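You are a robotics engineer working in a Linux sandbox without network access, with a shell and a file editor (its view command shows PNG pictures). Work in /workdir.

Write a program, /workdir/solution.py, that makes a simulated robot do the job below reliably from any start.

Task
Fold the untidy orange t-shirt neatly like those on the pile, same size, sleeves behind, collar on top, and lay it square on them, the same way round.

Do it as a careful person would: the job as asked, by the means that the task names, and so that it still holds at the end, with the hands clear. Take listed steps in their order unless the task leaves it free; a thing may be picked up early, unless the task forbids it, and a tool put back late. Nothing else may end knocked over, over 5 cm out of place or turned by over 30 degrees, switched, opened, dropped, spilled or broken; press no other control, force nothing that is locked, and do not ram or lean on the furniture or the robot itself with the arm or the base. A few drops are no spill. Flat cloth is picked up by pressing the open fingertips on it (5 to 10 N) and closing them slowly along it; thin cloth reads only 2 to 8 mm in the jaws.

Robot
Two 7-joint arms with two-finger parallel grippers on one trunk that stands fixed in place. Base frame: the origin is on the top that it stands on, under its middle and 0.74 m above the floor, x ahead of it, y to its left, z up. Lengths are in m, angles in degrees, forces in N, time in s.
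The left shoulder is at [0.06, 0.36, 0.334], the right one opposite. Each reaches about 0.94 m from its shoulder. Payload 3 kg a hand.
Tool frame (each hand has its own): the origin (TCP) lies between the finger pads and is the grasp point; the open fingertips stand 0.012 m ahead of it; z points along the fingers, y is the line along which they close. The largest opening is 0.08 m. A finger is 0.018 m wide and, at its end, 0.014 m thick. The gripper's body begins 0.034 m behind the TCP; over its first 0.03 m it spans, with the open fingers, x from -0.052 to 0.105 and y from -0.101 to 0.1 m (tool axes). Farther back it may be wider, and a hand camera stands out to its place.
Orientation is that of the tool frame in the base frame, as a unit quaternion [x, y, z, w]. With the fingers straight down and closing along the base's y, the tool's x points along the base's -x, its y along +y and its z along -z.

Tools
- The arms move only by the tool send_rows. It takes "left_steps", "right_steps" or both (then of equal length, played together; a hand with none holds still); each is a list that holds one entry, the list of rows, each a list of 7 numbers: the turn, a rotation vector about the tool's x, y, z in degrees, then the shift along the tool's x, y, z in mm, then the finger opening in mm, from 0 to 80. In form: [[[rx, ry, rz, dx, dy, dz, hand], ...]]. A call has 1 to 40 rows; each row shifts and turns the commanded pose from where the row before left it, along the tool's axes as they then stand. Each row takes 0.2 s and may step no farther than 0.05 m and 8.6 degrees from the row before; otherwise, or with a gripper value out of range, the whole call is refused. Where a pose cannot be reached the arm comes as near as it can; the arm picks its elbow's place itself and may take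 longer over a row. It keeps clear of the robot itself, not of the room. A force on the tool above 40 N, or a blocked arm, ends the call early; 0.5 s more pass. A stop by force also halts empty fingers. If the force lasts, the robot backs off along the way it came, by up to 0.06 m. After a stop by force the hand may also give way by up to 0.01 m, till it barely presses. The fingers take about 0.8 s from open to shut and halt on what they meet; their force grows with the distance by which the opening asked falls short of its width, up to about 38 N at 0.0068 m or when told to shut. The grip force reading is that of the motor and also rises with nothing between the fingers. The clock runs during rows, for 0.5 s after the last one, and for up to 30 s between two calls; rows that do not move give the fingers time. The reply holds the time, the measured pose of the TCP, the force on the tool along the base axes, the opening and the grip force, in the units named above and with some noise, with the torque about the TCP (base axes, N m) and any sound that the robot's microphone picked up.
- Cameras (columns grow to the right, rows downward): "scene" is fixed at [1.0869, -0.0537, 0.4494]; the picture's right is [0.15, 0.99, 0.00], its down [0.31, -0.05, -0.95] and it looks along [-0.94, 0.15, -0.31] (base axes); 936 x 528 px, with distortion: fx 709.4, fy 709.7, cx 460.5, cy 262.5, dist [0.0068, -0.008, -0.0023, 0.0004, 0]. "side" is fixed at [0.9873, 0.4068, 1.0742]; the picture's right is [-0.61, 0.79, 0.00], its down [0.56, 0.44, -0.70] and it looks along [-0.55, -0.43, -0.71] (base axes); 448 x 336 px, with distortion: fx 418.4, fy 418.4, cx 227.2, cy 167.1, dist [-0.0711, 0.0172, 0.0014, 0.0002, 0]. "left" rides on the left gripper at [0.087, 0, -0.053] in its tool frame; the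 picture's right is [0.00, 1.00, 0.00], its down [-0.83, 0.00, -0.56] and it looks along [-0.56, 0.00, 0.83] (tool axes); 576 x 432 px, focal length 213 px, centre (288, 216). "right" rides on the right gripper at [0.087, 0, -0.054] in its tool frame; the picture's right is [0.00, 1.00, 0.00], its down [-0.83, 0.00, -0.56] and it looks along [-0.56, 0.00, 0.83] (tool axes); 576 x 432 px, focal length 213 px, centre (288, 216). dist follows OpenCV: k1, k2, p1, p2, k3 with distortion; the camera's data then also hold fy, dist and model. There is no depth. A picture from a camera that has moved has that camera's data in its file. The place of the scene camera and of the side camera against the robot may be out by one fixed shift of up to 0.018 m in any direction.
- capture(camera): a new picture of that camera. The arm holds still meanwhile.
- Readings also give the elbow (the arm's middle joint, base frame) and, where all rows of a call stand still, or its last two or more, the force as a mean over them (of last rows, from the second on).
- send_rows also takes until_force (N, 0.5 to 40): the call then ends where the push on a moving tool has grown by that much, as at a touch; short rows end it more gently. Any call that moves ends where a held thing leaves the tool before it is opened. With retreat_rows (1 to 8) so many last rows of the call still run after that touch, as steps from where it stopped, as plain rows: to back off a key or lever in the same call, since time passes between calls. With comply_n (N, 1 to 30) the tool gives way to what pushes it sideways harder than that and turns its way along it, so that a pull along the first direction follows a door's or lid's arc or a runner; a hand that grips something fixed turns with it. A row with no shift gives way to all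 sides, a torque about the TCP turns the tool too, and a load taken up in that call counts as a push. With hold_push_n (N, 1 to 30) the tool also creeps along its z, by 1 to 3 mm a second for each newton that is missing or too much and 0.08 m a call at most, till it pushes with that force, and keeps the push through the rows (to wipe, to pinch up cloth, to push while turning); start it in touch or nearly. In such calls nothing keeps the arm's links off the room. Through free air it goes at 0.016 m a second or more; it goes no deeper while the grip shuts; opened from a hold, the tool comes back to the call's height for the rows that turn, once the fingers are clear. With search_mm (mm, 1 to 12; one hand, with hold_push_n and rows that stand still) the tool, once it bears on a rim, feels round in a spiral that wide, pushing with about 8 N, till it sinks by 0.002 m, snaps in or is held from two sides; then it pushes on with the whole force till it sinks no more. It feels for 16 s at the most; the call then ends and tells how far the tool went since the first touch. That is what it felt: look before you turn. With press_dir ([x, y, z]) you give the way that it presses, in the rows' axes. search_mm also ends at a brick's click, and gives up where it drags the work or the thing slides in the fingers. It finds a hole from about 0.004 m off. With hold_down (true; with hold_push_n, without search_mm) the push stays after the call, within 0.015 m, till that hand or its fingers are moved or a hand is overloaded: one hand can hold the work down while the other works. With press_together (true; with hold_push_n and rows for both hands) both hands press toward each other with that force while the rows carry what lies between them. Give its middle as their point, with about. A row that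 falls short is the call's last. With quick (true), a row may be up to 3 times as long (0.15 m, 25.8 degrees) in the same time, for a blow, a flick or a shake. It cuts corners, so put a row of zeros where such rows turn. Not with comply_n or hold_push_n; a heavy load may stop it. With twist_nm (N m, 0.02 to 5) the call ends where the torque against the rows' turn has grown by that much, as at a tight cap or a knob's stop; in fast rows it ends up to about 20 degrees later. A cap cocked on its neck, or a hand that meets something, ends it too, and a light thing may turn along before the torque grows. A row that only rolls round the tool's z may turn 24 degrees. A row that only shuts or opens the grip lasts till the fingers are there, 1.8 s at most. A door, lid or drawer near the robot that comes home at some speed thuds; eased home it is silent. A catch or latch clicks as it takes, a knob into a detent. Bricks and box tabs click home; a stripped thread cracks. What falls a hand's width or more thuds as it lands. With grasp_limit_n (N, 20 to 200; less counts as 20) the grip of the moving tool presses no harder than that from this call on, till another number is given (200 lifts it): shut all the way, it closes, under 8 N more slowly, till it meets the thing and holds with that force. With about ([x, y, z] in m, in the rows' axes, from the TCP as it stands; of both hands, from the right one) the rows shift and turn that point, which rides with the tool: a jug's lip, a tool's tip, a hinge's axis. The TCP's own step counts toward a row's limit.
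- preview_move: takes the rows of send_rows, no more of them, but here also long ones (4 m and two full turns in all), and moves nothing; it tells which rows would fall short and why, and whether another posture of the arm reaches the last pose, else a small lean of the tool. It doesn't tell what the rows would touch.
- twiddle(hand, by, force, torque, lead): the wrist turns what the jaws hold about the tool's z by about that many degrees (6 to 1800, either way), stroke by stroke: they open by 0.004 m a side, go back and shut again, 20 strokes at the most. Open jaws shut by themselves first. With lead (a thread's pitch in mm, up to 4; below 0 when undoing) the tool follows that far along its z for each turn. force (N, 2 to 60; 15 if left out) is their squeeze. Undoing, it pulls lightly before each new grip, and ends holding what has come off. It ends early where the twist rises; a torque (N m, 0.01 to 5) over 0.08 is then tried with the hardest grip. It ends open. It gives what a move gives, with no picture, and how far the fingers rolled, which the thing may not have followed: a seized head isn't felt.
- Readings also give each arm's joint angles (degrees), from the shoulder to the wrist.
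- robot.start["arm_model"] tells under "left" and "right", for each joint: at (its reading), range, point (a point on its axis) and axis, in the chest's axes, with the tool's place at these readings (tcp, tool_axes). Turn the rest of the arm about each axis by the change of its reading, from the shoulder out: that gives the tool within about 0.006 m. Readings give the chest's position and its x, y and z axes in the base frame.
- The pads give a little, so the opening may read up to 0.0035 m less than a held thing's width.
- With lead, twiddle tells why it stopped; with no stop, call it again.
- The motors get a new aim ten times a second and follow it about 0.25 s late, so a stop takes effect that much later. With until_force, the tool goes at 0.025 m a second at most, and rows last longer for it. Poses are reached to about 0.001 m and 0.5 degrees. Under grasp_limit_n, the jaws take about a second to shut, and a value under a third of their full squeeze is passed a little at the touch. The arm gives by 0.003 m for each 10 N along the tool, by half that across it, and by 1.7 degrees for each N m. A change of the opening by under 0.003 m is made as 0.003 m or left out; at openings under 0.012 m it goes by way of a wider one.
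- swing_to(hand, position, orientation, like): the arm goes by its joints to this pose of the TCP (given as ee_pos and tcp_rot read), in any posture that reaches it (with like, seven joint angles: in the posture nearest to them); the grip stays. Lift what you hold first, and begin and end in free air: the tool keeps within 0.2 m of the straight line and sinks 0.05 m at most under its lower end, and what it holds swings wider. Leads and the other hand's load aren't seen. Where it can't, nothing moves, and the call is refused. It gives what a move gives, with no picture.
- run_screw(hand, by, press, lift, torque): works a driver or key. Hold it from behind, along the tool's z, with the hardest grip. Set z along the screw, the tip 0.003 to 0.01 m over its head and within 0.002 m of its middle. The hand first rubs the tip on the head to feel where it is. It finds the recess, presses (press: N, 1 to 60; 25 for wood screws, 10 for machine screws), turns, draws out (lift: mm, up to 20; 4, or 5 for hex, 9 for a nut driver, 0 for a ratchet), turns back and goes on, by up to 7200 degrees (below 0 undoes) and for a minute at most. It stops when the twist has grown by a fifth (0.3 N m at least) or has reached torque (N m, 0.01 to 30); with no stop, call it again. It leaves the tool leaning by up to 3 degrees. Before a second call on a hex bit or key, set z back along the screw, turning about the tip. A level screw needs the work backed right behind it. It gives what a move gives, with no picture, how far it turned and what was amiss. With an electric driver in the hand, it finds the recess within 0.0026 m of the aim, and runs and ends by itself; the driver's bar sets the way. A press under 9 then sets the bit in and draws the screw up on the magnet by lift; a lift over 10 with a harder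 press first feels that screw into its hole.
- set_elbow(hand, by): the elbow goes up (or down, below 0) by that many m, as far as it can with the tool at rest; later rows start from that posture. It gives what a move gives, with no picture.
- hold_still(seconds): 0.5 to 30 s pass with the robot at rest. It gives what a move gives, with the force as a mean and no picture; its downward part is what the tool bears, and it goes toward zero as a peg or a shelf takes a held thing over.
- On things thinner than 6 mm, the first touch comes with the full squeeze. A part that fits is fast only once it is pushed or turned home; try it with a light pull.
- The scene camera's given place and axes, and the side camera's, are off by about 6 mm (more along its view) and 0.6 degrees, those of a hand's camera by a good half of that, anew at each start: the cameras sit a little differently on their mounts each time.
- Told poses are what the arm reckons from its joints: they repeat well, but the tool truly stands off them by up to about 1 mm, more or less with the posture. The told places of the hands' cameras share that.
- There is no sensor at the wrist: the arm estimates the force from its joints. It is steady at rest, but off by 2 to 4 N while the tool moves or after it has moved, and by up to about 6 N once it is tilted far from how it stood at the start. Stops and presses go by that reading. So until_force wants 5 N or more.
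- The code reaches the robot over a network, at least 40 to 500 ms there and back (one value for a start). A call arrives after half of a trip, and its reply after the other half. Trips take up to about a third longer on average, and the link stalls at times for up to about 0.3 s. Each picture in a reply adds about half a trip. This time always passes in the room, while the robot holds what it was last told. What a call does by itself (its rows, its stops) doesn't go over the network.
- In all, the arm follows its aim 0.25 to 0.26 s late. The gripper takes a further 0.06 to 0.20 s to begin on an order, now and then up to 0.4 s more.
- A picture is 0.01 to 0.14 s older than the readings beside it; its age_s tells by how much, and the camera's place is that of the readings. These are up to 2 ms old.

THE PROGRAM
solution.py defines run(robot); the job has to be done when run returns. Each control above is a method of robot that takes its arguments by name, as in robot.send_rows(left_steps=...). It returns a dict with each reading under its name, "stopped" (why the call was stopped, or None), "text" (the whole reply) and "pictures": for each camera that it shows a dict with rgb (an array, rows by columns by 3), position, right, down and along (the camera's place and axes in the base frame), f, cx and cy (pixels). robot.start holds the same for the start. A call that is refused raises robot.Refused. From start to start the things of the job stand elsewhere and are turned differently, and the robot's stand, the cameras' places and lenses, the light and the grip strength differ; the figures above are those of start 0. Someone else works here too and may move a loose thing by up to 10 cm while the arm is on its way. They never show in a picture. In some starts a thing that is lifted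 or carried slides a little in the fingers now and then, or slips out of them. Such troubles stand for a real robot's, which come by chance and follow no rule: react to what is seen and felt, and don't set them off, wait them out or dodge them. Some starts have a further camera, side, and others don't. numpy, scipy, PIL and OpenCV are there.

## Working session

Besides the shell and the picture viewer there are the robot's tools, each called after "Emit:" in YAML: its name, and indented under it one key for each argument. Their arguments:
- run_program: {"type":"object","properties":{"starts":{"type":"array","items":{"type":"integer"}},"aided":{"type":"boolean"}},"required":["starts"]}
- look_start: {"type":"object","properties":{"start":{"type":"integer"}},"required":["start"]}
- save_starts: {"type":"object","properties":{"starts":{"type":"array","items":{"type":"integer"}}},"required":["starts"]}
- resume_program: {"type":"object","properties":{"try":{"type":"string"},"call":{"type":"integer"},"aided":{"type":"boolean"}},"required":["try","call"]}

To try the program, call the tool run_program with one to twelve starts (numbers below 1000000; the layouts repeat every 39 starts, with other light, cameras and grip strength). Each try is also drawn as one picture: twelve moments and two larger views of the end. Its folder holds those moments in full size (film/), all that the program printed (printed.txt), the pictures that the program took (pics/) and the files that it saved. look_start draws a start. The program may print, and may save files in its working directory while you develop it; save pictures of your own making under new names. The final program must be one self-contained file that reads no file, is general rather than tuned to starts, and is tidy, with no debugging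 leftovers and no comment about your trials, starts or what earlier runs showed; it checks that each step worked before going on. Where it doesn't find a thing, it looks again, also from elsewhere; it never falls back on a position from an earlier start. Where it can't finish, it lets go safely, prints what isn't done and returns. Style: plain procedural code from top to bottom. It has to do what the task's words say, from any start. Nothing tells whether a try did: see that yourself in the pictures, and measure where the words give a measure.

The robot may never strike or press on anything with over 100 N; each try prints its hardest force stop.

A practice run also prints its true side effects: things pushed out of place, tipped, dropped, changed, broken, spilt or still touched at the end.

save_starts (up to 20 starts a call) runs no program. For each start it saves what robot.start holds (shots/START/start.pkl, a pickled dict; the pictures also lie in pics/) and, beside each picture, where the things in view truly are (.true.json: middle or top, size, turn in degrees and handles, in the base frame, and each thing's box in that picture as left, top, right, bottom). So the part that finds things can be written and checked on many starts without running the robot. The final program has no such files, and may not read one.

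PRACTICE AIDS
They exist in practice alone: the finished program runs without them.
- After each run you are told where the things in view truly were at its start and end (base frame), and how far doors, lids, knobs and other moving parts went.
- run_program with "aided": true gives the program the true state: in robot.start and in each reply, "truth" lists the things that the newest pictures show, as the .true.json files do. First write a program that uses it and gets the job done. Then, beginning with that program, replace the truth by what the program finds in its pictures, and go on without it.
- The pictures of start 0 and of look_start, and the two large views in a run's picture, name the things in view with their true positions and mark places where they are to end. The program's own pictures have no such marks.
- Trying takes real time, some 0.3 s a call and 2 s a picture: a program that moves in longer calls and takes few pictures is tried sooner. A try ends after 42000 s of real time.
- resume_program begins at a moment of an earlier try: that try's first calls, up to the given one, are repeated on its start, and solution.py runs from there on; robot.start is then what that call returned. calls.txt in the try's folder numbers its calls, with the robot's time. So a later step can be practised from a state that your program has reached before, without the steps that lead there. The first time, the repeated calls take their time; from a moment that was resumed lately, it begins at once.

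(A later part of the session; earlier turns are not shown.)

```bash
cd /workdir; cat dev/dbg.py dev/dbg2.py; cat dev/r.sh dev/s.py dev/f.py
```

```text
import time, traceback
T0 = time.time()
IDS = {(1.087, -0.054, 0.449): 0, (1.07, 0.198, 0.515): 1, (0.454, -0.746, 0.447): 2, (1.061, 0.203, 0.492): 3, (1.099, 0.13, 0.483): 4, (0.654, 0.608, 0.406): 5, (1.128, 0.169, 0.398): 6, (0.334, -0.695, 0.411): 7, (0.995, 0.177, 0.41): 8, (0.375, -0.685, 0.467): 9, (1.108, 0.113, 0.344): 10, (0.765, -0.584, 0.347): 11, (0.685, -0.498, 0.451): 12, (0.404, 0.777, 0.455): 13, (0.683, -0.506, 0.436): 14, (1.164, 0.057, 0.323): 15, (1.055, 0.408, 0.391): 16, (0.832, -0.551, 0.449): 17, (1.005, -0.449, 0.383): 18, (1.146, -0.076, 0.365): 19, (1.068, 0.459, 0.301): 20, (0.727, -0.429, 0.399): 21, (0.996, -0.461, 0.423): 22, (0.394, -0.738, 0.517): 23, (0.974, 0.38, 0.291): 24, (1.065, -0.272, 0.496): 25, (0.98, -0.327, 0.295): 26, (1.1, 0.16, 0.457): 27, (0.412, 0.815, 0.37): 28, (1.062, 0.256, 0.314): 29, (0.967, 0.367, 0.464): 30, (0.776, -0.586, 0.299): 31, (1.181, -0.037, 0.323): 32, (0.839, -0.503, 0.525): 33, (0.32, 0.783, 0.357): 34, (0.333, -0.725, 0.37): 35, (1.155, 0.112, 0.332): 36, (0.526, -0.688, 0.357): 37, (1.073, 0.416, 0.304): 38, (1.05, 0.252, 0.424): 39}


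def log(*a):
    with open("log.txt", "a") as f:
        f.write(" ".join(str(np.round(x, 4).tolist()) if isinstance(x, (np.ndarray, float)) else str(x) for x in a) + "\n")


def show(tag="", hands=("left", "right")):
    r = state["reply"]
    log("#", tag, "t=%.1f real=%.0f" % (r["clock"], time.time() - T0), r["stopped"] or "")
    for h in hands:
        log("   ", h[0], r[h + "_ee_pos"], "e", np.round(1000 * (measured(h)[0] - state["aim"][h][0]), 1), "F", r[h + "_ft_force"], "w", r[h + "_width"], r[h + "_grip_force"], [round(a) for a in r[h + "_joint angles"]])
    extra = [l for l in r["text"].split("\n") if not l.startswith(("clock", "left_", "right_", "chest", "left joints", "right joints", "stops so"))]
    if extra:
        log("    text:", extra)


def snap(cam, tag=""):
    r = state["robot"].capture(camera=cam)
    state["shots"] = state.get("shots", 0) + 1
    p = r["pictures"][cam]
    name = "s%02d_%s_%s" % (state["shots"], tag, cam)
    cv2.imwrite(name + ".png", p["rgb"][:, :, ::-1])
    import json
    json.dump({k: np.asarray(v).tolist() for k, v in p.items() if k != "rgb"} | {"truth": r.get("truth")}, open(name + ".json", "w"))
    for t in r.get("truth", []):
        if t["name"] == "orange t-shirt":
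            t = {k: v for k, v in t.items() if k not in ("name", "box", "boxes", "corners")}
            if t != state.get("told"):
                log("    truth", t)
            state["told"] = t
    state["truth"] = r.get("truth")
    return p


def start_id(robot):
    p = robot.start["pictures"].get("scene") or robot.capture(camera="scene")["pictures"]["scene"]
    return IDS.get(tuple(np.round(p["position"], 3).tolist()))


def truth(name="orange t-shirt"):
    return max((t for t in state["truth"] if t["name"] == name), key=lambda t: t["centre"][2])


def choose(robot):
    k = start_id(robot)
    V.update(BASE); V.update(VARIANTS.get(k, {}))
    log(k, V)


def profile(c, frame):
    s, t = local(frame, c)
    return [[int(1000 * f(t[np.abs(s - x) < 0.006])) for f in (np.min, np.max)] for x in np.arange(0.02, s.max() - 0.01, 0.05)]


def check_hem(g1, g2):
    if state.get("truth"):
        c = np.array(truth()["own_corners"])[:, :2]
        u = unit(c[1] - c[0]); n = np.array([u[1], -u[0]])
        log("hem error u,n", np.round(1000 * np.array([[(g - w) @ u, (g - w) @ n] for g, w in ((g1, c[0] + 0.0135 * u + 0.017 * n), (g2, c[1] - 0.014 * u + 0.005 * n))]), 1))


def air_outline(outline):
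    tag = state["tag"]; x0 = (0.145 if state["edge"] > 0.5 else V["narrow"]) - 0.033; f = state["strip"] / 2 if "strip" in state else 0.09
    half = [[0, 0.16], [0.26, 0.158], [0.243, 0.193], [0.33, 0.25], [0.40, 0.13], [0.44, 0.055], [0.425, 0]]
    cut = [[0, f], [0.42, f], [0.44, 0.055], [0.425, 0]]
    short = [[0.215, f], [0.42, f], [0.44, 0.055], [0.425, 0]]
    if tag == "untidy": return outline, True
    l, r = {"flat": (half, half), "foldedright": (half, cut), "foldedleft": (cut, cut), "packet": (short, short)}[tag]
    fr = np.array([x0 + 0.033, 0]), unit([0.44 - x0 - 0.033, state["lane"]])
    poly = np.array([at(fr, s - 0.033, t) for s, t in l + [[s, -t] for s, t in r[::-1]] + l[:1]])
    return np.vstack([np.linspace(a, b, int(np.linalg.norm(b - a) / 0.001) + 1, endpoint=False) for a, b in zip(poly, poly[1:])]), False


def finale(picture):
    pile = state["pile"]
    for z in (pile["top"] + 0.02,):
        found = pile_in(picture, z)
        if found:
            s, t = local(pile["frame"], found[0])
            log("final", z, "s", s.min(), s.max() - pile["length"], "t", t.min() + pile["width"] / 2, t.max() - pile["width"] / 2, "mark", np.array(local(pile["frame"], found[1])))
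    if not AIR:
        snap("scene", "done")
        x, y = pile["middle"]
        for tag, p, r in (("inner", [x, y - 0.27, 0.20], down(-90, 34, 0, -55)),):
            try:
                go(left=[([p[0], p[1], 0.32], r, 80), (p - r.apply(CAMERA), r, 80)]); snap("left", tag); go(left=[([p[0], p[1], 0.32], r, 80)])
            except Trouble: pass


def only():
    for step in V["only"]:
        if step == "spread": spread()
        if step == "stack": stack()
        if step == "left": state["tag"] = "foldedright"; fold_side("left", "right", see_half(), see_half)
        if step == "grid": grid()


def grid():
    state["tag"] = "untidy"
    hem = hem_of_untidy(see_shirt(0.008, 0.36)[0])
    corner, tip = at(hem, BODY - 0.019, -0.007), at(hem, 0.008, -0.004)
    a = heading(leftward(hem[1]))
    go(right=[([0.42, -0.20, 0.22], down(a + 60), 44)], left=[([0.40, 0.25, 0.22], down((a - 90) * 0.7, 15), 40)])
    log("a", a, "from shoulder", heading(tip - shoulder("left")[:2]), np.linalg.norm(tip - shoulder("left")[:2]))
    for back in (0, 10, 18):
        for turn in (-30, -20, -10, 0, 10, 20):
            row = []
            for tilt in (26, 32, 38, 44, 50, 56):
                grips = {"right": tips(corner, 0.002, down(a + 90, -back), 44), "left": tips(tip, 0.0018, down(a - 90 + turn, tilt), 40)}
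                ways = {h: [(g[0] + [0.02, -0.02, 0.06], g[1], g[2]), raised(g, 0.022), raised(g, 0.005), g] for h, g in grips.items()}
                text = state["robot"].preview_move(**next(calls(0.048, ways))[1])["text"]
                import re
                ms = re.findall(r"(left|right) hand would fall short: row ([\d, ]+) \(row \d+: (.*?); short by ([\d.]+) m", text)
                row.append("+".join(h[0] + ("B" if "body" in w else "O" if "other" in w else "?") + str(int(1000 * float(d))) + "@" + r.split(",")[0] for h, r, w, d in ms) or ("ok" if "fall short" not in text else "x"))
            log("grid", back, turn, "".join("%-18s" % r for r in row))
    log("tilt by room", [next(t for t in range(60) if room("left", np.array([*tip, 0.016]), down(a - 90 + turn, t)) >= ROOM) for turn in (-30, -20, -10, 0, 10, 20)])


def h1test():
    kind, U, N, opening, height, sweep, tilt = V["t"]   # U, N: place where the jaws end up
    snap("scene", "before"); t0 = truth()
    c = np.array(t0["own_corners"])[:, :2]
    u = unit(c[1] - c[0]); n = np.array([u[1], -u[0]])
    ang = np.radians(kind)                     # 0: close along n (hem side), 90: along u (seam side)
    inward = np.cos(ang) * n + np.sin(ang) * u
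    yaw = heading(n) + 90 + kind
    end = c[0] + U / 1000 * u + N / 1000 * n
    shift = sweep * opening / 2000 * inward
    r = down(yaw, 0, *(tilt * inward))
    g = tips(end - shift, height / 1000, r, opening)
    go(right=[([0.42, -0.20, 0.2], down(yaw * 0.7), opening), raised(g, 0.07), raised(g, 0.022)])
    settle("right")
    go(step=[0.009, 0.0025], right=[raised(g, 0.005), g])
    show("down", ["right"]); snap("right", "down")
    f = state["reply"]["right_ft_force"][2]
    shares = (0.2, 0.4, 0.6, 0.8, 1, 1.2, 1.2) if sweep else (1,)
    go(right=[(g[0] + [*(shift * (q - 0.2 if sweep else 0)), 0], None, opening * max(0, 1 - q)) for q in shares])
    w0 = state["reply"]["right_width"]; snap("right", "shut")
    go(step=0.02, right=[([*(end + 0.02 * n), 0.06], None, 0)])
    w1 = state["reply"]["right_width"]; snap("right", "low"); snap("scene", "low")
    go(step=0.03, right=[([*(end + 0.06 * n + 0.04 * u), 0.15], None, 0)])
    w2 = state["reply"]["right_width"]; snap("right", "high"); snap("scene", "high"); t1 = truth()
    d = np.array(t1["own_corners"][0]) - measured("right")[0]
    log("result", V["t"], "F", f, "w", w0, w1, w2, "N", state["reply"]["right_grip_force"], "corner", np.round(1000 * np.array([d[:2] @ u, d[:2] @ n, d[2]])), "neck moved", round(1000 * np.linalg.norm(np.subtract(t1["neck"], t0["neck"]))),
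        "sleeve z", t1["own_corners"][2][2], t1["own_corners"][3][2])


def flick(moves):
    steps = {h + "_steps": [[[0.0, 0.0, 0.0, *map(float, 1000 * state["aim"][h][1].inv().apply(m)), 0.0] for m in moves]] for h in SIDE}
    state["reply"] = state["robot"].send_rows(quick=True, **steps)
    show("flick")


def hangtest(hem, corner, tip):
    half, edge = np.linalg.norm(tip - corner) / 2, state["edge"]
    log("hang half", half)
    ways = {h: [([*(g + 0.02 * leftward(hem[1])), 0.06], None, 0)] for h, g in (("right", corner), ("left", tip))}
    step = [0.02]
    def flush():
        if step: go(step=list(step), **ways)
        step.clear(); [w.clear() for w in ways.values()]
    for w in V["path"]:
        if isinstance(w, str):
            flush(); show(w); snap("scene", w)
            if w.endswith("L"): snap("left", w)
        elif isinstance(w, list):
            flush(); flick(w)
        else:
            x, y, z, st = w[:4]; o = w[4] if len(w) > 4 else {}
            if x < -0.5: x += 1 + edge
            fr = np.array([x, y]), way_at(o.get("a", 0))
            for h in SIDE:
                ways[h].append(([*at(fr, 0, SIDE[h] * (half + o.get("half", 0))), z + AIR + SIDE[h] * o.get("dz", 0)],
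                                down(o.get("a", 0) - SIDE[h] * (90 + o.get("curl", 0)), 0, o.get("dx", 0), -SIDE[h] * o.get("dy", 0)), 0))
            step.append(st)
    flush(); show("laid")
    tipped = Rot.from_rotvec([0, 8, 0], degrees=True)
    go(step=0.02, **{h: [(None, None, 30), (p + [-0.005, 0, 0.03], tipped * r, None), (p + [0.05, 0, 0.07], None, None)]
                     for h, (p, r, _) in state["aim"].items()})
    state["tag"] = "flat"
    see_flat()
#!/bin/bash
# r.sh RUN [regex]: key lines
for d in $(ls -d /workdir/runs/$1_* | sort -V); do echo "== ${d##*_} $(cat $d/printed.txt | tr '\n' ' ' | cut -c1-300)"; grep -E "^(${2:-hem error|flat|strip|packet|final|PINCH|FOLD|NOT DONE|CRASH})" $d/log.txt | cut -c1-${3:-150}; done
# s.py RUN starts regex cols width [ortho x0 x1 y0 y1 z]  -> v/a.png
import sys;sys.path.insert(0,'/workdir/dev')
from u import *
import re
run,starts,pat,cols,w=sys.argv[1],sys.argv[2],sys.argv[3],int(sys.argv[4]),int(sys.argv[5])
b=list(map(float,sys.argv[6:]))
ds=sorted(glob.glob(f'/workdir/runs/{run}_*'),key=lambda s:int(re.search(r'start(\d+)',s).group(1)))
ims=[]
for d in ds:
    k=re.search(r'start(\d+)',d).group(1)
    if starts!='-' and k not in starts.split(','): continue
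    for f in sorted(glob.glob(d+'/s[0-9]*.png')):
        n=os.path.basename(f)[:-4]
        if not re.search(pat,n): continue
        if len(b)==5: im=ortho(load(f),b[4],b[0:2],b[2:4],(b[3]-b[2])/w)
        elif len(b)==4:
            p=load(f); c=project(p,np.array(b[:3])); r=p['f']*b[3]/((np.array(b[:3])-p['position'])@p['along']); s=w/(2*r)
            im=cv2.warpAffine(p['rgb'][:,:,::-1],np.array([[s,0,w/2-s*c[0]],[0,s,w*3/8-s*c[1]]]),(w,w*3//4),flags=cv2.INTER_CUBIC)
        else:
            im=cv2.imread(f); im=cv2.resize(im,(w,w*im.shape[0]//im.shape[1]),interpolation=cv2.INTER_AREA)
        cv2.putText(im,k+' '+n[1:],(25,30),0,0.5,(0,255,0),1); ims.append(im)
sheet(ims,cols,'/workdir/v/a.png'); print(len(ims))
# f.py RUN [starts]: top view + inner side view of the end state
import sys;sys.path.insert(0,'/workdir/dev')
from u import *
import re
ims=[]
for d in sorted(glob.glob(f'/workdir/runs/{sys.argv[1]}_*'),key=lambda s:int(re.search(r'start(\d+)',s).group(1))):
    k=re.search(r'start(\d+)',d).group(1)
    if len(sys.argv)>2 and k not in sys.argv[2].split(','): continue
    m=re.findall(r'^pile \[(.*?), (.*?)\]',open(d+'/log.txt').read(),re.M)
    f=sorted(glob.glob(d+'/s*_done_left.png')); g=sorted(glob.glob(d+'/s*_inner_left.png'))
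    if not f: continue
    x,y=map(float,m[-1]); x-=0.108
    im=ortho(load(f[-1]),0.078,(x-0.15,x+0.15),(y-0.13,y+0.13),0.26/260,False)
    cv2.putText(im,k,(5,15),0,0.5,(0,255,0),1)
    if g:
        p=load(g[-1]); c=project(p,np.array([x,y-0.05,0.05])); s=1.9
        b=cv2.warpAffine(p['rgb'][:,:,::-1],np.array([[s,0,170-s*c[0]],[0,s,170-s*c[1]]]),(340,im.shape[0]),flags=cv2.INTER_CUBIC)
        im=np.hstack([im,b])
    ims.append(im)
sheet(ims,3,'/workdir/v/a.png')
```

```bash
cd /workdir; ls runs | head -60; ls runs/028_start3; cat runs/028_start3/calls.txt | head -120; ls keep keep/028 | head -40
```

```text
003_start0
004_start0
005_start0
005_start1
005_start2
005_start3
005_start4
005_start7
006_start0
006_start1
006_start10
006_start11
006_start12
006_start14
006_start15
006_start18
006_start22
006_start28
006_start34
006_start4
007_start0
007_start1
007_start10
007_start11
007_start12
007_start14
007_start15
007_start17
007_start22
007_start28
007_start34
007_start4
008_start0
008_start1
008_start13
008_start16
008_start18
008_start2
008_start21
008_start35
009_start0
009_start1
009_start16
009_start18
009_start2
009_start21
009_start27
009_start35
010_start0
010_start1
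010_start13
010_start16
010_start2
010_start21
010_start22
010_start27
010_start30
010_start35
010_start38
010_start4
calls.txt
film
film.png
log.txt
pics
printed.txt
s01_survey_left.json
s01_survey_left.png
s02_survey_left.json
s02_survey_left.png
s03_survey_left.json
s03_survey_left.png
s04_survey_left.json
s04_survey_left.png
s05_untidy_left.json
s05_untidy_left.png
s06_untidy_left.json
s06_untidy_left.png
s07_flat_left.json
s07_flat_left.png
s08_flat_left.json
s08_flat_left.png
s09_sideright_left.json
s09_sideright_left.png
s10_foldedright_left.json
s10_foldedright_left.png
s11_sideleft_left.json
s11_sideleft_left.png
s12_foldedleft_left.json
s12_foldedleft_left.png
s13_halve_left.json
s13_halve_left.png
s14_pile_left.json
s14_pile_left.png
s15_packet_left.json
s15_packet_left.png
s16_last_left.json
s16_last_left.png
s17_above_scene.json
s17_above_scene.png
s18_above_left.json
s18_above_left.png
s19_above_right.json
s19_above_right.png
s20_done_left.json
s20_done_left.png
s21_done_scene.json
s21_done_scene.png
s22_inner_left.json
s22_inner_left.png
solution.py
1 0.1 s preview_move
2 1.9 s send_rows
3 2.0 s capture
4 2.4 s preview_move
5 4.8 s send_rows
6 5.0 s capture
7 5.2 s preview_move
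8 7.8 s send_rows
9 7.9 s capture
10 8.1 s preview_move
11 10.9 s send_rows
12 11.1 s capture
13 11.6 s preview_move
14 14.2 s send_rows
15 14.3 s capture
16 16.5 s swing_to
17 19.1 s swing_to
18 19.2 s preview_move
19 21.3 s send_rows
20 21.4 s capture
21 22.6 s send_rows
22 24.0 s send_rows
23 26.4 s send_rows
24 31.1 s send_rows
25 38.9 s send_rows
26 41.5 s send_rows
27 41.7 s preview_move
28 44.7 s send_rows
29 44.8 s capture
30 48.4 s send_rows
31 49.8 s send_rows
32 53.4 s send_rows
33 54.5 s send_rows
34 54.6 s preview_move
35 57.6 s send_rows
36 57.8 s capture
37 61.6 s send_rows
38 61.7 s preview_move
39 64.3 s send_rows
40 64.4 s capture
41 65.8 s send_rows
42 67.2 s send_rows
43 69.4 s send_rows
44 72.4 s send_rows
45 74.3 s send_rows
46 76.7 s send_rows
47 76.8 s preview_move
48 80.5 s send_rows
49 80.6 s capture
50 84.4 s send_rows
51 84.5 s preview_move
52 87.1 s send_rows
53 87.2 s capture
54 88.4 s send_rows
55 89.8 s send_rows
56 92.1 s send_rows
57 95.1 s send_rows
58 96.9 s send_rows
59 99.3 s send_rows
60 99.4 s preview_move
61 103.1 s send_rows
62 103.2 s capture
63 106.2 s swing_to
64 108.2 s swing_to
65 108.3 s preview_move
66 109.8 s send_rows
67 109.9 s capture
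68 111.3 s send_rows
69 113.3 s send_rows
70 115.7 s send_rows
71 120.9 s send_rows
72 123.1 s send_rows
73 123.2 s preview_move
74 126.5 s send_rows
75 126.6 s capture
76 127.0 s preview_move
77 129.7 s send_rows
78 129.8 s capture
79 132.9 s swing_to
80 135.4 s swing_to
81 135.5 s preview_move
82 136.8 s send_rows
83 137.0 s capture
84 138.2 s send_rows
85 139.6 s send_rows
86 140.8 s send_rows
87 147.7 s send_rows
88 147.8 s capture
89 148.0 s capture
90 148.3 s capture
91 152.6 s send_rows
92 155.6 s send_rows
93 158.0 s send_rows
94 158.1 s preview_move
95 161.3 s send_rows
96 161.4 s capture
97 161.7 s capture
98 166.0 s send_rows
99 166.1 s capture
100 167.8 s send_rows
keep:
007_start0
007_start1
007_start10
007_start11
007_start12
007_start14
007_start15
007_start17
007_start22
007_start28
007_start34
007_start4
010_start0
010_start1
010_start13
010_start16
010_start2
010_start21
010_start22
010_start27
010_start30
010_start35
010_start38
010_start4
011_start13
011_start18
011_start19
011_start21
011_start24
011_start28
011_start3
011_start33
011_start5
011_start6
011_start8
011_start9
013_start0
013_start1
013_start13ls: cannot access 'keep/028': No such file or directory
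```

```bash
cd /workdir; python3 dev/f.py 028; dev/r.sh 028 'strip|packet|final' 200; cat runs/028_start3/printed.txt; grep truth runs/028_start3/log.txt | tail -2
```

```text
== start3 The shirt lies folded on the pile. 
strip [0.1153, -0.0002] 1.5 w 0.1731 l 0.4401 out 0.0019 [[-86, 87], [-87, 87], [-87, 87], [-87, 86], [-86, 85], [-84, 86], [-82, 85], [-80, 83], [-75, 82]]
packet [0.3362, -0.0023] 4.0 w 0.1743 l 0.2154 out 0.0012 [[-87, 86], [-88, 87], [-87, 87], [-86, 82]]
final 0.076 s 0.0063 0.016 t -0.0064 0.001 mark [0.0925, -0.0004]
== start9 The shirt lies folded on the pile. 
strip [0.1119, -0.0042] 2.5 w 0.1755 l 0.4397 out 0.0024 [[-85, 84], [-88, 88], [-89, 89], [-90, 89], [-88, 87], [-86, 86], [-86, 85], [-84, 83], [-80, 82]]
packet [0.3273, 0.0056] 1.75 w 0.1772 l 0.2154 out 0.0024 [[-88, 87], [-88, 89], [-88, 87], [-90, 85]]
final 0.0758 s 0.0044 0.0128 t -0.0033 0.006 mark [0.0872, -0.0009]
== start10 The shirt lies folded on the pile. 
strip [0.1208, -0.0048] -1.0 w 0.1736 l 0.4361 out 0.0061 [[-87, 92], [-87, 91], [-88, 88], [-87, 86], [-86, 86], [-81, 86], [-79, 85], [-79, 85], [-73, 83]]
packet [0.343, -0.0125] 0.0 w 0.175 l 0.218 out 0.004 [[-86, 91], [-88, 88], [-87, 87], [-86, 86]]
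final 0.0773 s 0.0019 0.014 t -0.0075 0.0049 mark [0.0797, -0.0123]
== start16 The shirt lies folded on the pile. 
strip [0.0988, -0.009] 4.25 w 0.1741 l 0.4147 out 0.0031 [[-84, 85], [-85, 86], [-87, 87], [-89, 88], [-89, 88], [-87, 87], [-87, 85], [-84, 85]]
packet [0.314, 0.0034] 5.0 w 0.1769 l 0.2018 out 0.002 [[-90, 89], [-89, 89], [-87, 87], [-84, 84]]
final 0.0762 s 0.0046 0.018 t -0.0062 0.0041 mark [0.1012, -0.0053]
== start18 The shirt lies folded on the pile. 
strip [0.1073, -0.0075] -9.75 w 0.1737 l 0.4416 out 0.0038 [[-87, 86], [-87, 90], [-88, 89], [-87, 87], [-86, 86], [-85, 86], [-87, 86], [-88, 84], [-87, 82]]
packet [0.3186, -0.0431] -9.5 w 0.1761 l 0.2178 out 0.0025 [[-90, 88], [-88, 88], [-88, 87], [-89, 86]]
final 0.0754 s -0.0001 0.0099 t 0.0021 0.0103 mark [0.0835, -0.006]
== start21 The shirt lies folded on the pile. 
strip [0.0935, -0.003] 0.5 w 0.1764 l 0.4112 out 0.0012 [[-88, 85], [-88, 88], [-89, 89], [-88, 88], [-87, 89], [-88, 86], [-87, 87], [-84, 86]]
packet [0.3058, 0.0002] -2.0 w 0.1807 l 0.2107 out 0.001 [[-88, 90], [-91, 90], [-90, 90], [-85, 88]]
final 0.0758 s 0.0053 0.022 t -0.0119 -0.0018 mark [0.1085, -0.0018]
== start22 The shirt lies folded on the pile. 
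strip [0.1101, -0.008] -2.0 w 0.173 l 0.4396 out 0.0028 [[-83, 85], [-84, 86], [-87, 87], [-89, 87], [-88, 86], [-86, 86], [-86, 85], [-84, 83], [-80, 82]]
packet [0.325, -0.0195] 0.0 w 0.173 l 0.217 out 0.005 [[-87, 91], [-86, 88], [-85, 82], [-84, 79]]
final 0.0769 s 0.0048 0.034 t -0.0024 -0.0009 mark [0.1033, -0.0042]
== start23 The shirt lies folded on the pile. 
strip [0.1116, -0.0049] 0.5 w 0.1734 l 0.4359 out 0.001 [[-85, 85], [-86, 87], [-87, 86], [-87, 87], [-87, 86], [-85, 86], [-84, 85], [-84, 83], [-77, 81]]
packet [0.3348, -0.0024] 0.75 w 0.1742 l 0.2113 out 0.0007 [[-86, 86], [-87, 87], [-87, 85], [-85, 85]]
final 0.0762 s 0.0053 0.0119 t -0.0094 -0.0 mark [0.0777, -0.0017]
== start28 The shirt lies folded on the pile. 
strip [0.109, -0.0114] 1.0 w 0.1761 l 0.4398 out 0.0014 [[-83, 87], [-85, 89], [-88, 87], [-88, 87], [-88, 88], [-88, 88], [-88, 87], [-86, 87], [-82, 84]]
packet [0.324, -0.006] 0.0 w 0.176 l 0.218 out 0.004 [[-92, 89], [-89, 88], [-87, 88], [-85, 88]]
final 0.0763 s 0.0046 0.0277 t -0.0089 0.0006 mark [0.1127, 0.0055]
== start30 The shirt lies folded on the pile. 
strip [0.1121, -0.0085] 4.0 w 0.1707 l 0.4373 out 0.0025 [[-85, 86], [-86, 87], [-87, 85], [-86, 85], [-85, 85], [-83, 84], [-82, 84], [-80, 83], [-75, 80]]
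packet [0.3326, 0.0052] 4.75 w 0.1721 l 0.2136 out 0.0011 [[-86, 86], [-86, 86], [-86, 86], [-83, 84]]
final 0.0764 s 0.004 0.0271 t -0.0005 0.0051 mark [0.1014, 0.0036]
== start33 The shirt lies folded on the pile. 
strip [0.1126, -0.0047] -1.25 w 0.1738 l 0.4392 out 0.0026 [[-84, 85], [-85, 87], [-88, 87], [-88, 87], [-88, 86], [-85, 86], [-84, 86], [-82, 85], [-79, 81]]
packet [0.3316, -0.0104] -1.0 w 0.1759 l 0.2115 out 0.0028 [[-88, 90], [-89, 87], [-86, 87], [-84, 85]]
final 0.0756 s 0.005 0.0139 t -0.0079 0.0015 mark [0.0863, -0.0083]
== start37 The shirt lies folded on the pile. 
strip [0.1156, -0.0121] 1.0 w 0.1682 l 0.4414 out 0.002 [[-81, 79], [-83, 83], [-85, 85], [-85, 86], [-85, 84], [-84, 83], [-83, 82], [-83, 80], [-79, 77]]
packet [0.3353, -0.0088] 2.0 w 0.1679 l 0.2136 out 0.0046 [[-87, 88], [-84, 85], [-83, 79], [-83, 79]]
final 0.0764 s 0.0036 0.0251 t -0.0045 -0.0018 mark [0.111, -0.003]
The shirt lies folded on the pile.
    truth {'centre': [0.189, 0.436, 0.221], 'top_z': 0.32, 'own_corners': [[0.185, 0.387, 0.111], [0.184, 0.472, 0.112], [0.208, 0.413, 0.171], [0.179, 0.492, 0.21]], 'lies_open': 0.08, 'neck': [0.162, 0.432, 0.109]}
    truth {'centre': [0.317, 0.436, 0.076], 'top_z': 0.096, 'own_corners': [[0.217, 0.377, 0.072], [0.221, 0.472, 0.064], [0.274, 0.413, 0.067], [0.299, 0.493, 0.075]], 'lies_open': 0.27, 'neck': [0.206, 0.428, 0.061]}
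```

View /workdir/v/a.png

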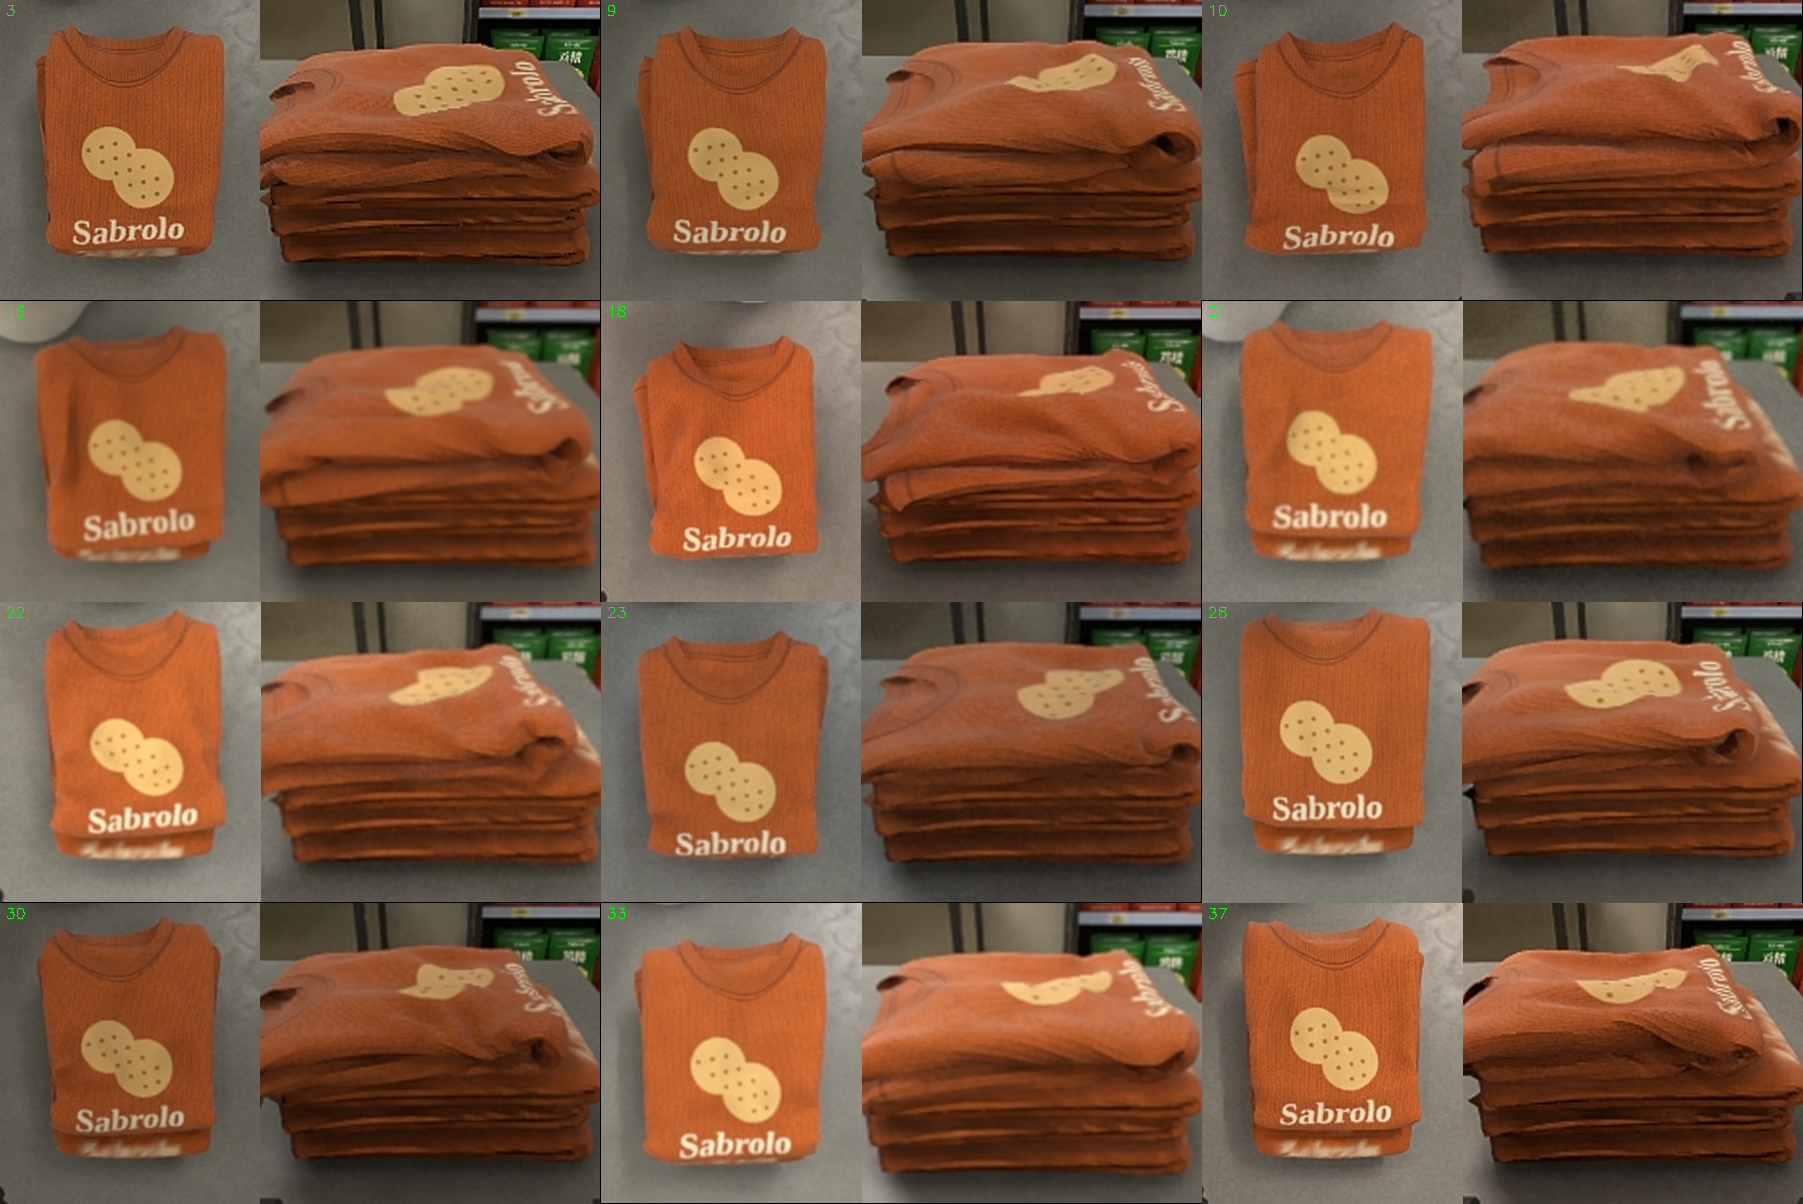

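```bash
cd /workdir; cat dev/a1.py; python3 dev/a1.py 028; cat dev/u.py; python3 dev/s.py 028 - 'foldedright|foldedleft' 6 300 0.08 0.58 -0.14 0.27 0.006
```

```text
# fold-line calibration: a1.py RUN...
import sys,re,glob,json,importlib.util
sys.path.insert(0,'/workdir/dev')
from u import *
src=open('/workdir/dev/main.py').read()
src='\n'.join(l for l in src.split('\n') if '# DBG' not in l or l.strip().startswith('except'))
src=src[:src.index('def run(robot)')]
M={}; exec(src,M)
def tr(p): return max((t for t in p['truth'] if t['name']=='orange t-shirt'),key=lambda t:t['centre'][2])
def get(d,tag,z):
    fs=sorted(glob.glob(d+f'/s*_{tag}_left.png'))
    if not fs: return None
    p=load(fs[-1] if tag=='flat' else fs[0])
    v=M['plan'](p,z)
    c=min(M['outlines'](M['orange'](v),0.025),key=lambda c:np.linalg.norm(M['centre'](c)-[0.3,0]))
    return c,tr(p)
def edges(c,fr,ss):
    s,t=M['local'](fr,c)
    return [[round(1000*f(t[np.abs(s-x)<0.006])) if (np.abs(s-x)<0.006).any() else 0 for x in ss] for f in (np.min,np.max)]
for run in sys.argv[1:]:
  for d in sorted(glob.glob(f'/workdir/runs/{run}_*'),key=lambda s:int(re.search(r'start(\d+)',s).group(1))):
    L=open(d+'/log.txt').read()
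    if '\nstrip' not in L: continue
    M['state']['mount']=np.array(json.loads(re.findall(r'mount (\[.*?\])',L)[-1]))[:6]
    ss=(0.03,0.12,0.22,0.31,0.385)
    c0,t0=get(d,'flat',0.003); c1,t1=get(d,'foldedright',0.004); c2,t2=get(d,'foldedleft',0.006)
    k0=np.array(t0['own_corners'])[:,:2]; k1=np.array(t1['own_corners'])[:,:2]; k2=np.array(t2['own_corners'])[:,:2]
    n0,n1,n2=(np.array(t['neck'][:2]) for t in (t0,t1,t2))
    h0=(k0[0]+k0[1])/2; f0=h0,M['unit'](n0-h0)
    e0=edges(c0,f0,ss[:3])
    # after the right fold: material axis from the left seam and the neck
    e=edges(c1,f0,ss)
    h1=M['at'](f0,0,(e[1][0]-e0[1][0])/1000); f1=h1,M['unit'](n1-h1)
    e1=edges(c1,f1,ss)
    fs,w=M['oblong'](c2,[1,0],0.34)
    e2=edges(c2,fs,ss)
    loc=lambda p:np.round(1000*np.array(M['local'](fs,p))).astype(int).tolist()
    hemoff=((e2[1][0]-loc(k2[1])[1])-(loc(k2[0])[1]-e2[0][0]))/2
    print(d[-11:].rjust(12),'flat',e0[0][::2],e0[1][::2],'ax %.1f'%(M['heading'](M['oblong'](c0,[1,0],0.21)[0][1])-M['heading'](f0[1])),'| shift',e[1][0]-e0[1][0],round(1000*M['local'](f0,n1)[1]),'R',e1[0],'seam',e1[1][:3:2],'| w',np.subtract(e2[1],e2[0]).tolist(),'hem off',hemoff,'neck',loc(n2)[1],'corn',loc(k2[0])[1],loc(k2[1])[1],'tips',loc(k2[2]),loc(k2[3]))
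 /028_start3 flat [-161, -164] [159, 164] ax 0.7 | shift -7 -7 R [-84, -84, -81, -78, -73] seam [159, 164] | w [175, 175, 172, 168, 161] hem off 2.0 neck -6 corn -24 21 tips [343, -22] [322, 46]
 /028_start9 flat [-157, -161] [160, 165] ax 0.4 | shift -3 -6 R [-86, -88, -86, -84, -81] seam [160, 164] | w [171, 179, 176, 172, 167] hem off -4.0 neck -3 corn -25 32 tips [330, -35] [322, 38]
 028_start10 flat [-161, -163] [159, 163] ax 0.9 | shift -6 -7 R [-88, -92, -93, -91, -92] seam [158, 163] | w [180, 176, 173, 166, 163] hem off 4.0 neck 15 corn -26 22 tips [322, -37] [362, -51]
 028_start16 flat [-161, -166] [149, 157] ax -0.1 | shift -3 -12 R [-97, -95, -91, -87, -80] seam [149, 159] | w [171, 176, 179, 174, 169] hem off 3.0 neck -3 corn -27 22 tips [333, -26] [329, 35]
 028_start18 flat [-163, -164] [159, 163] ax 0.6 | shift -10 -3 R [-91, -91, -89, -89, -91] seam [159, 166] | w [174, 178, 173, 174, 173] hem off 2.5 neck 3 corn -19 14 tips [329, -35] [341, 49]
 028_start21 flat [-159, -161] [152, 164] ax 1.0 | shift 1 -9 R [-96, -93, -87, -83, -77] seam [152, 163] | w [175, 178, 177, 176, 171] hem off 1.0 neck -10 corn -30 27 tips [341, -21] [332, 49]
 028_start22 flat [-163, -166] [156, 163] ax 1.1 | shift -5 -8 R [-92, -94, -89, -85, -79] seam [156, 163] | w [169, 175, 176, 172, 167] hem off -0.5 neck -5 corn -19 23 tips [333, -31] [322, 45]
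 028_start23 flat [-161, -164] [159, 162] ax -0.0 | shift -7 -10 R [-85, -87, -86, -85, -83] seam [160, 163] | w [172, 174, 174, 170, 166] hem off -0.5 neck 1 corn -18 21 tips [320, -38] [322, 42]
 028_start28 flat [-165, -167] [155, 162] ax 1.1 | shift -5 -8 R [-89, -89, -84, -80, -74] seam [155, 161] | w [170, 175, 178, 176, 171] hem off -2.5 neck -14 corn -13 22 tips [336, -30] [328, 43]
 028_start30 flat [-162, -161] [155, 164] ax 1.3 | shift -6 -7 R [-89, -88, -83, -78, -73] seam [155, 163] | w [173, 174, 171, 167, 161] hem off -0.5 neck -7 corn -18 20 tips [335, -28] [317, 49]
 028_start33 flat [-163, -163] [155, 163] ax 1.3 | shift -6 -6 R [-88, -91, -92, -88, -85] seam [155, 164] | w [170, 176, 176, 171, 166] hem off -3.5 neck 5 corn -20 27 tips [330, -28] [359, -57]
 028_start37 flat [-161, -161] [157, 162] ax 1.2 | shift -6 -8 R [-90, -93, -91, -88, -86] seam [157, 162] | w [163, 170, 170, 167, 164] hem off -15.0 neck 2 corn -18 47 tips [333, -32] [353, -62]
import json,cv2,numpy as np,glob,os,sys
def load(path):
    path=path.replace('.png','')
    d=json.load(open(path+'.json')); d={k:(np.array(v) if isinstance(v,list) else v) for k,v in d.items()}
    d['rgb']=cv2.imread(path+'.png')[:,:,::-1].copy(); return d
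def project(p,P):
    d=P-p['position']; z=d@p['along']; z=np.where(z>1e-3,z,np.nan); x=d@p['right']/z; y=d@p['down']/z
    if 'dist' in p:
        k1,k2,p1,p2,k3=p['dist']; r=x*x+y*y; g=1+k1*r+k2*r*r
        x,y=x*g+2*p1*x*y+p2*(r+2*x*x),y*g+p1*(r+2*y*y)+2*p2*x*y
    return np.nan_to_num(np.stack([p['cx']+p['f']*x,p['cy']+p.get('fy',p['f'])*y],-1),nan=-99)
def ortho(p,z=0.005,x=(-0.05,0.65),y=(-0.45,0.6),res=0.001,grid=True):
    X,Y=np.meshgrid(np.arange(*x,res),np.arange(*y,res),indexing='ij')
    uv=project(p,np.stack([X,Y,X*0+z],-1)).astype(np.float32)-0.5
    im=cv2.remap(p['rgb'],uv[...,0],uv[...,1],cv2.INTER_CUBIC)[:,:,::-1].copy()
    if grid:
        for a in np.arange(np.ceil(x[0]*10),x[1]*10)/10:
            cv2.putText(im,'%.1f'%a,(0,int((a-x[0])/res)+4),0,0.4,(0,255,255),1)
            for b in np.arange(np.ceil(y[0]*10),y[1]*10)/10:
                cv2.drawMarker(im,(int(round((b-y[0])/res)),int(round((a-x[0])/res))),(255,255,0),cv2.MARKER_CROSS,6,1)
                cv2.putText(im,'%.1f'%b,(int((b-y[0])/res)-10,12),0,0.4,(0,255,255),1)
    return im
def sheet(ims,cols,out,w=None):
    if w: ims=[cv2.resize(i,(w,int(i.shape[0]*w/i.shape[1])),interpolation=cv2.INTER_AREA) for i in ims]
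    H=max(i.shape[0] for i in ims);W=max(i.shape[1] for i in ims)
    rows=-(-len(ims)//cols); o=np.zeros((rows*H,cols*W,3),np.uint8)
    for k,i in enumerate(ims): o[k//cols*H:k//cols*H+i.shape[0],k%cols*W:k%cols*W+i.shape[1]]=i
    cv2.imwrite(out,o)
24
```

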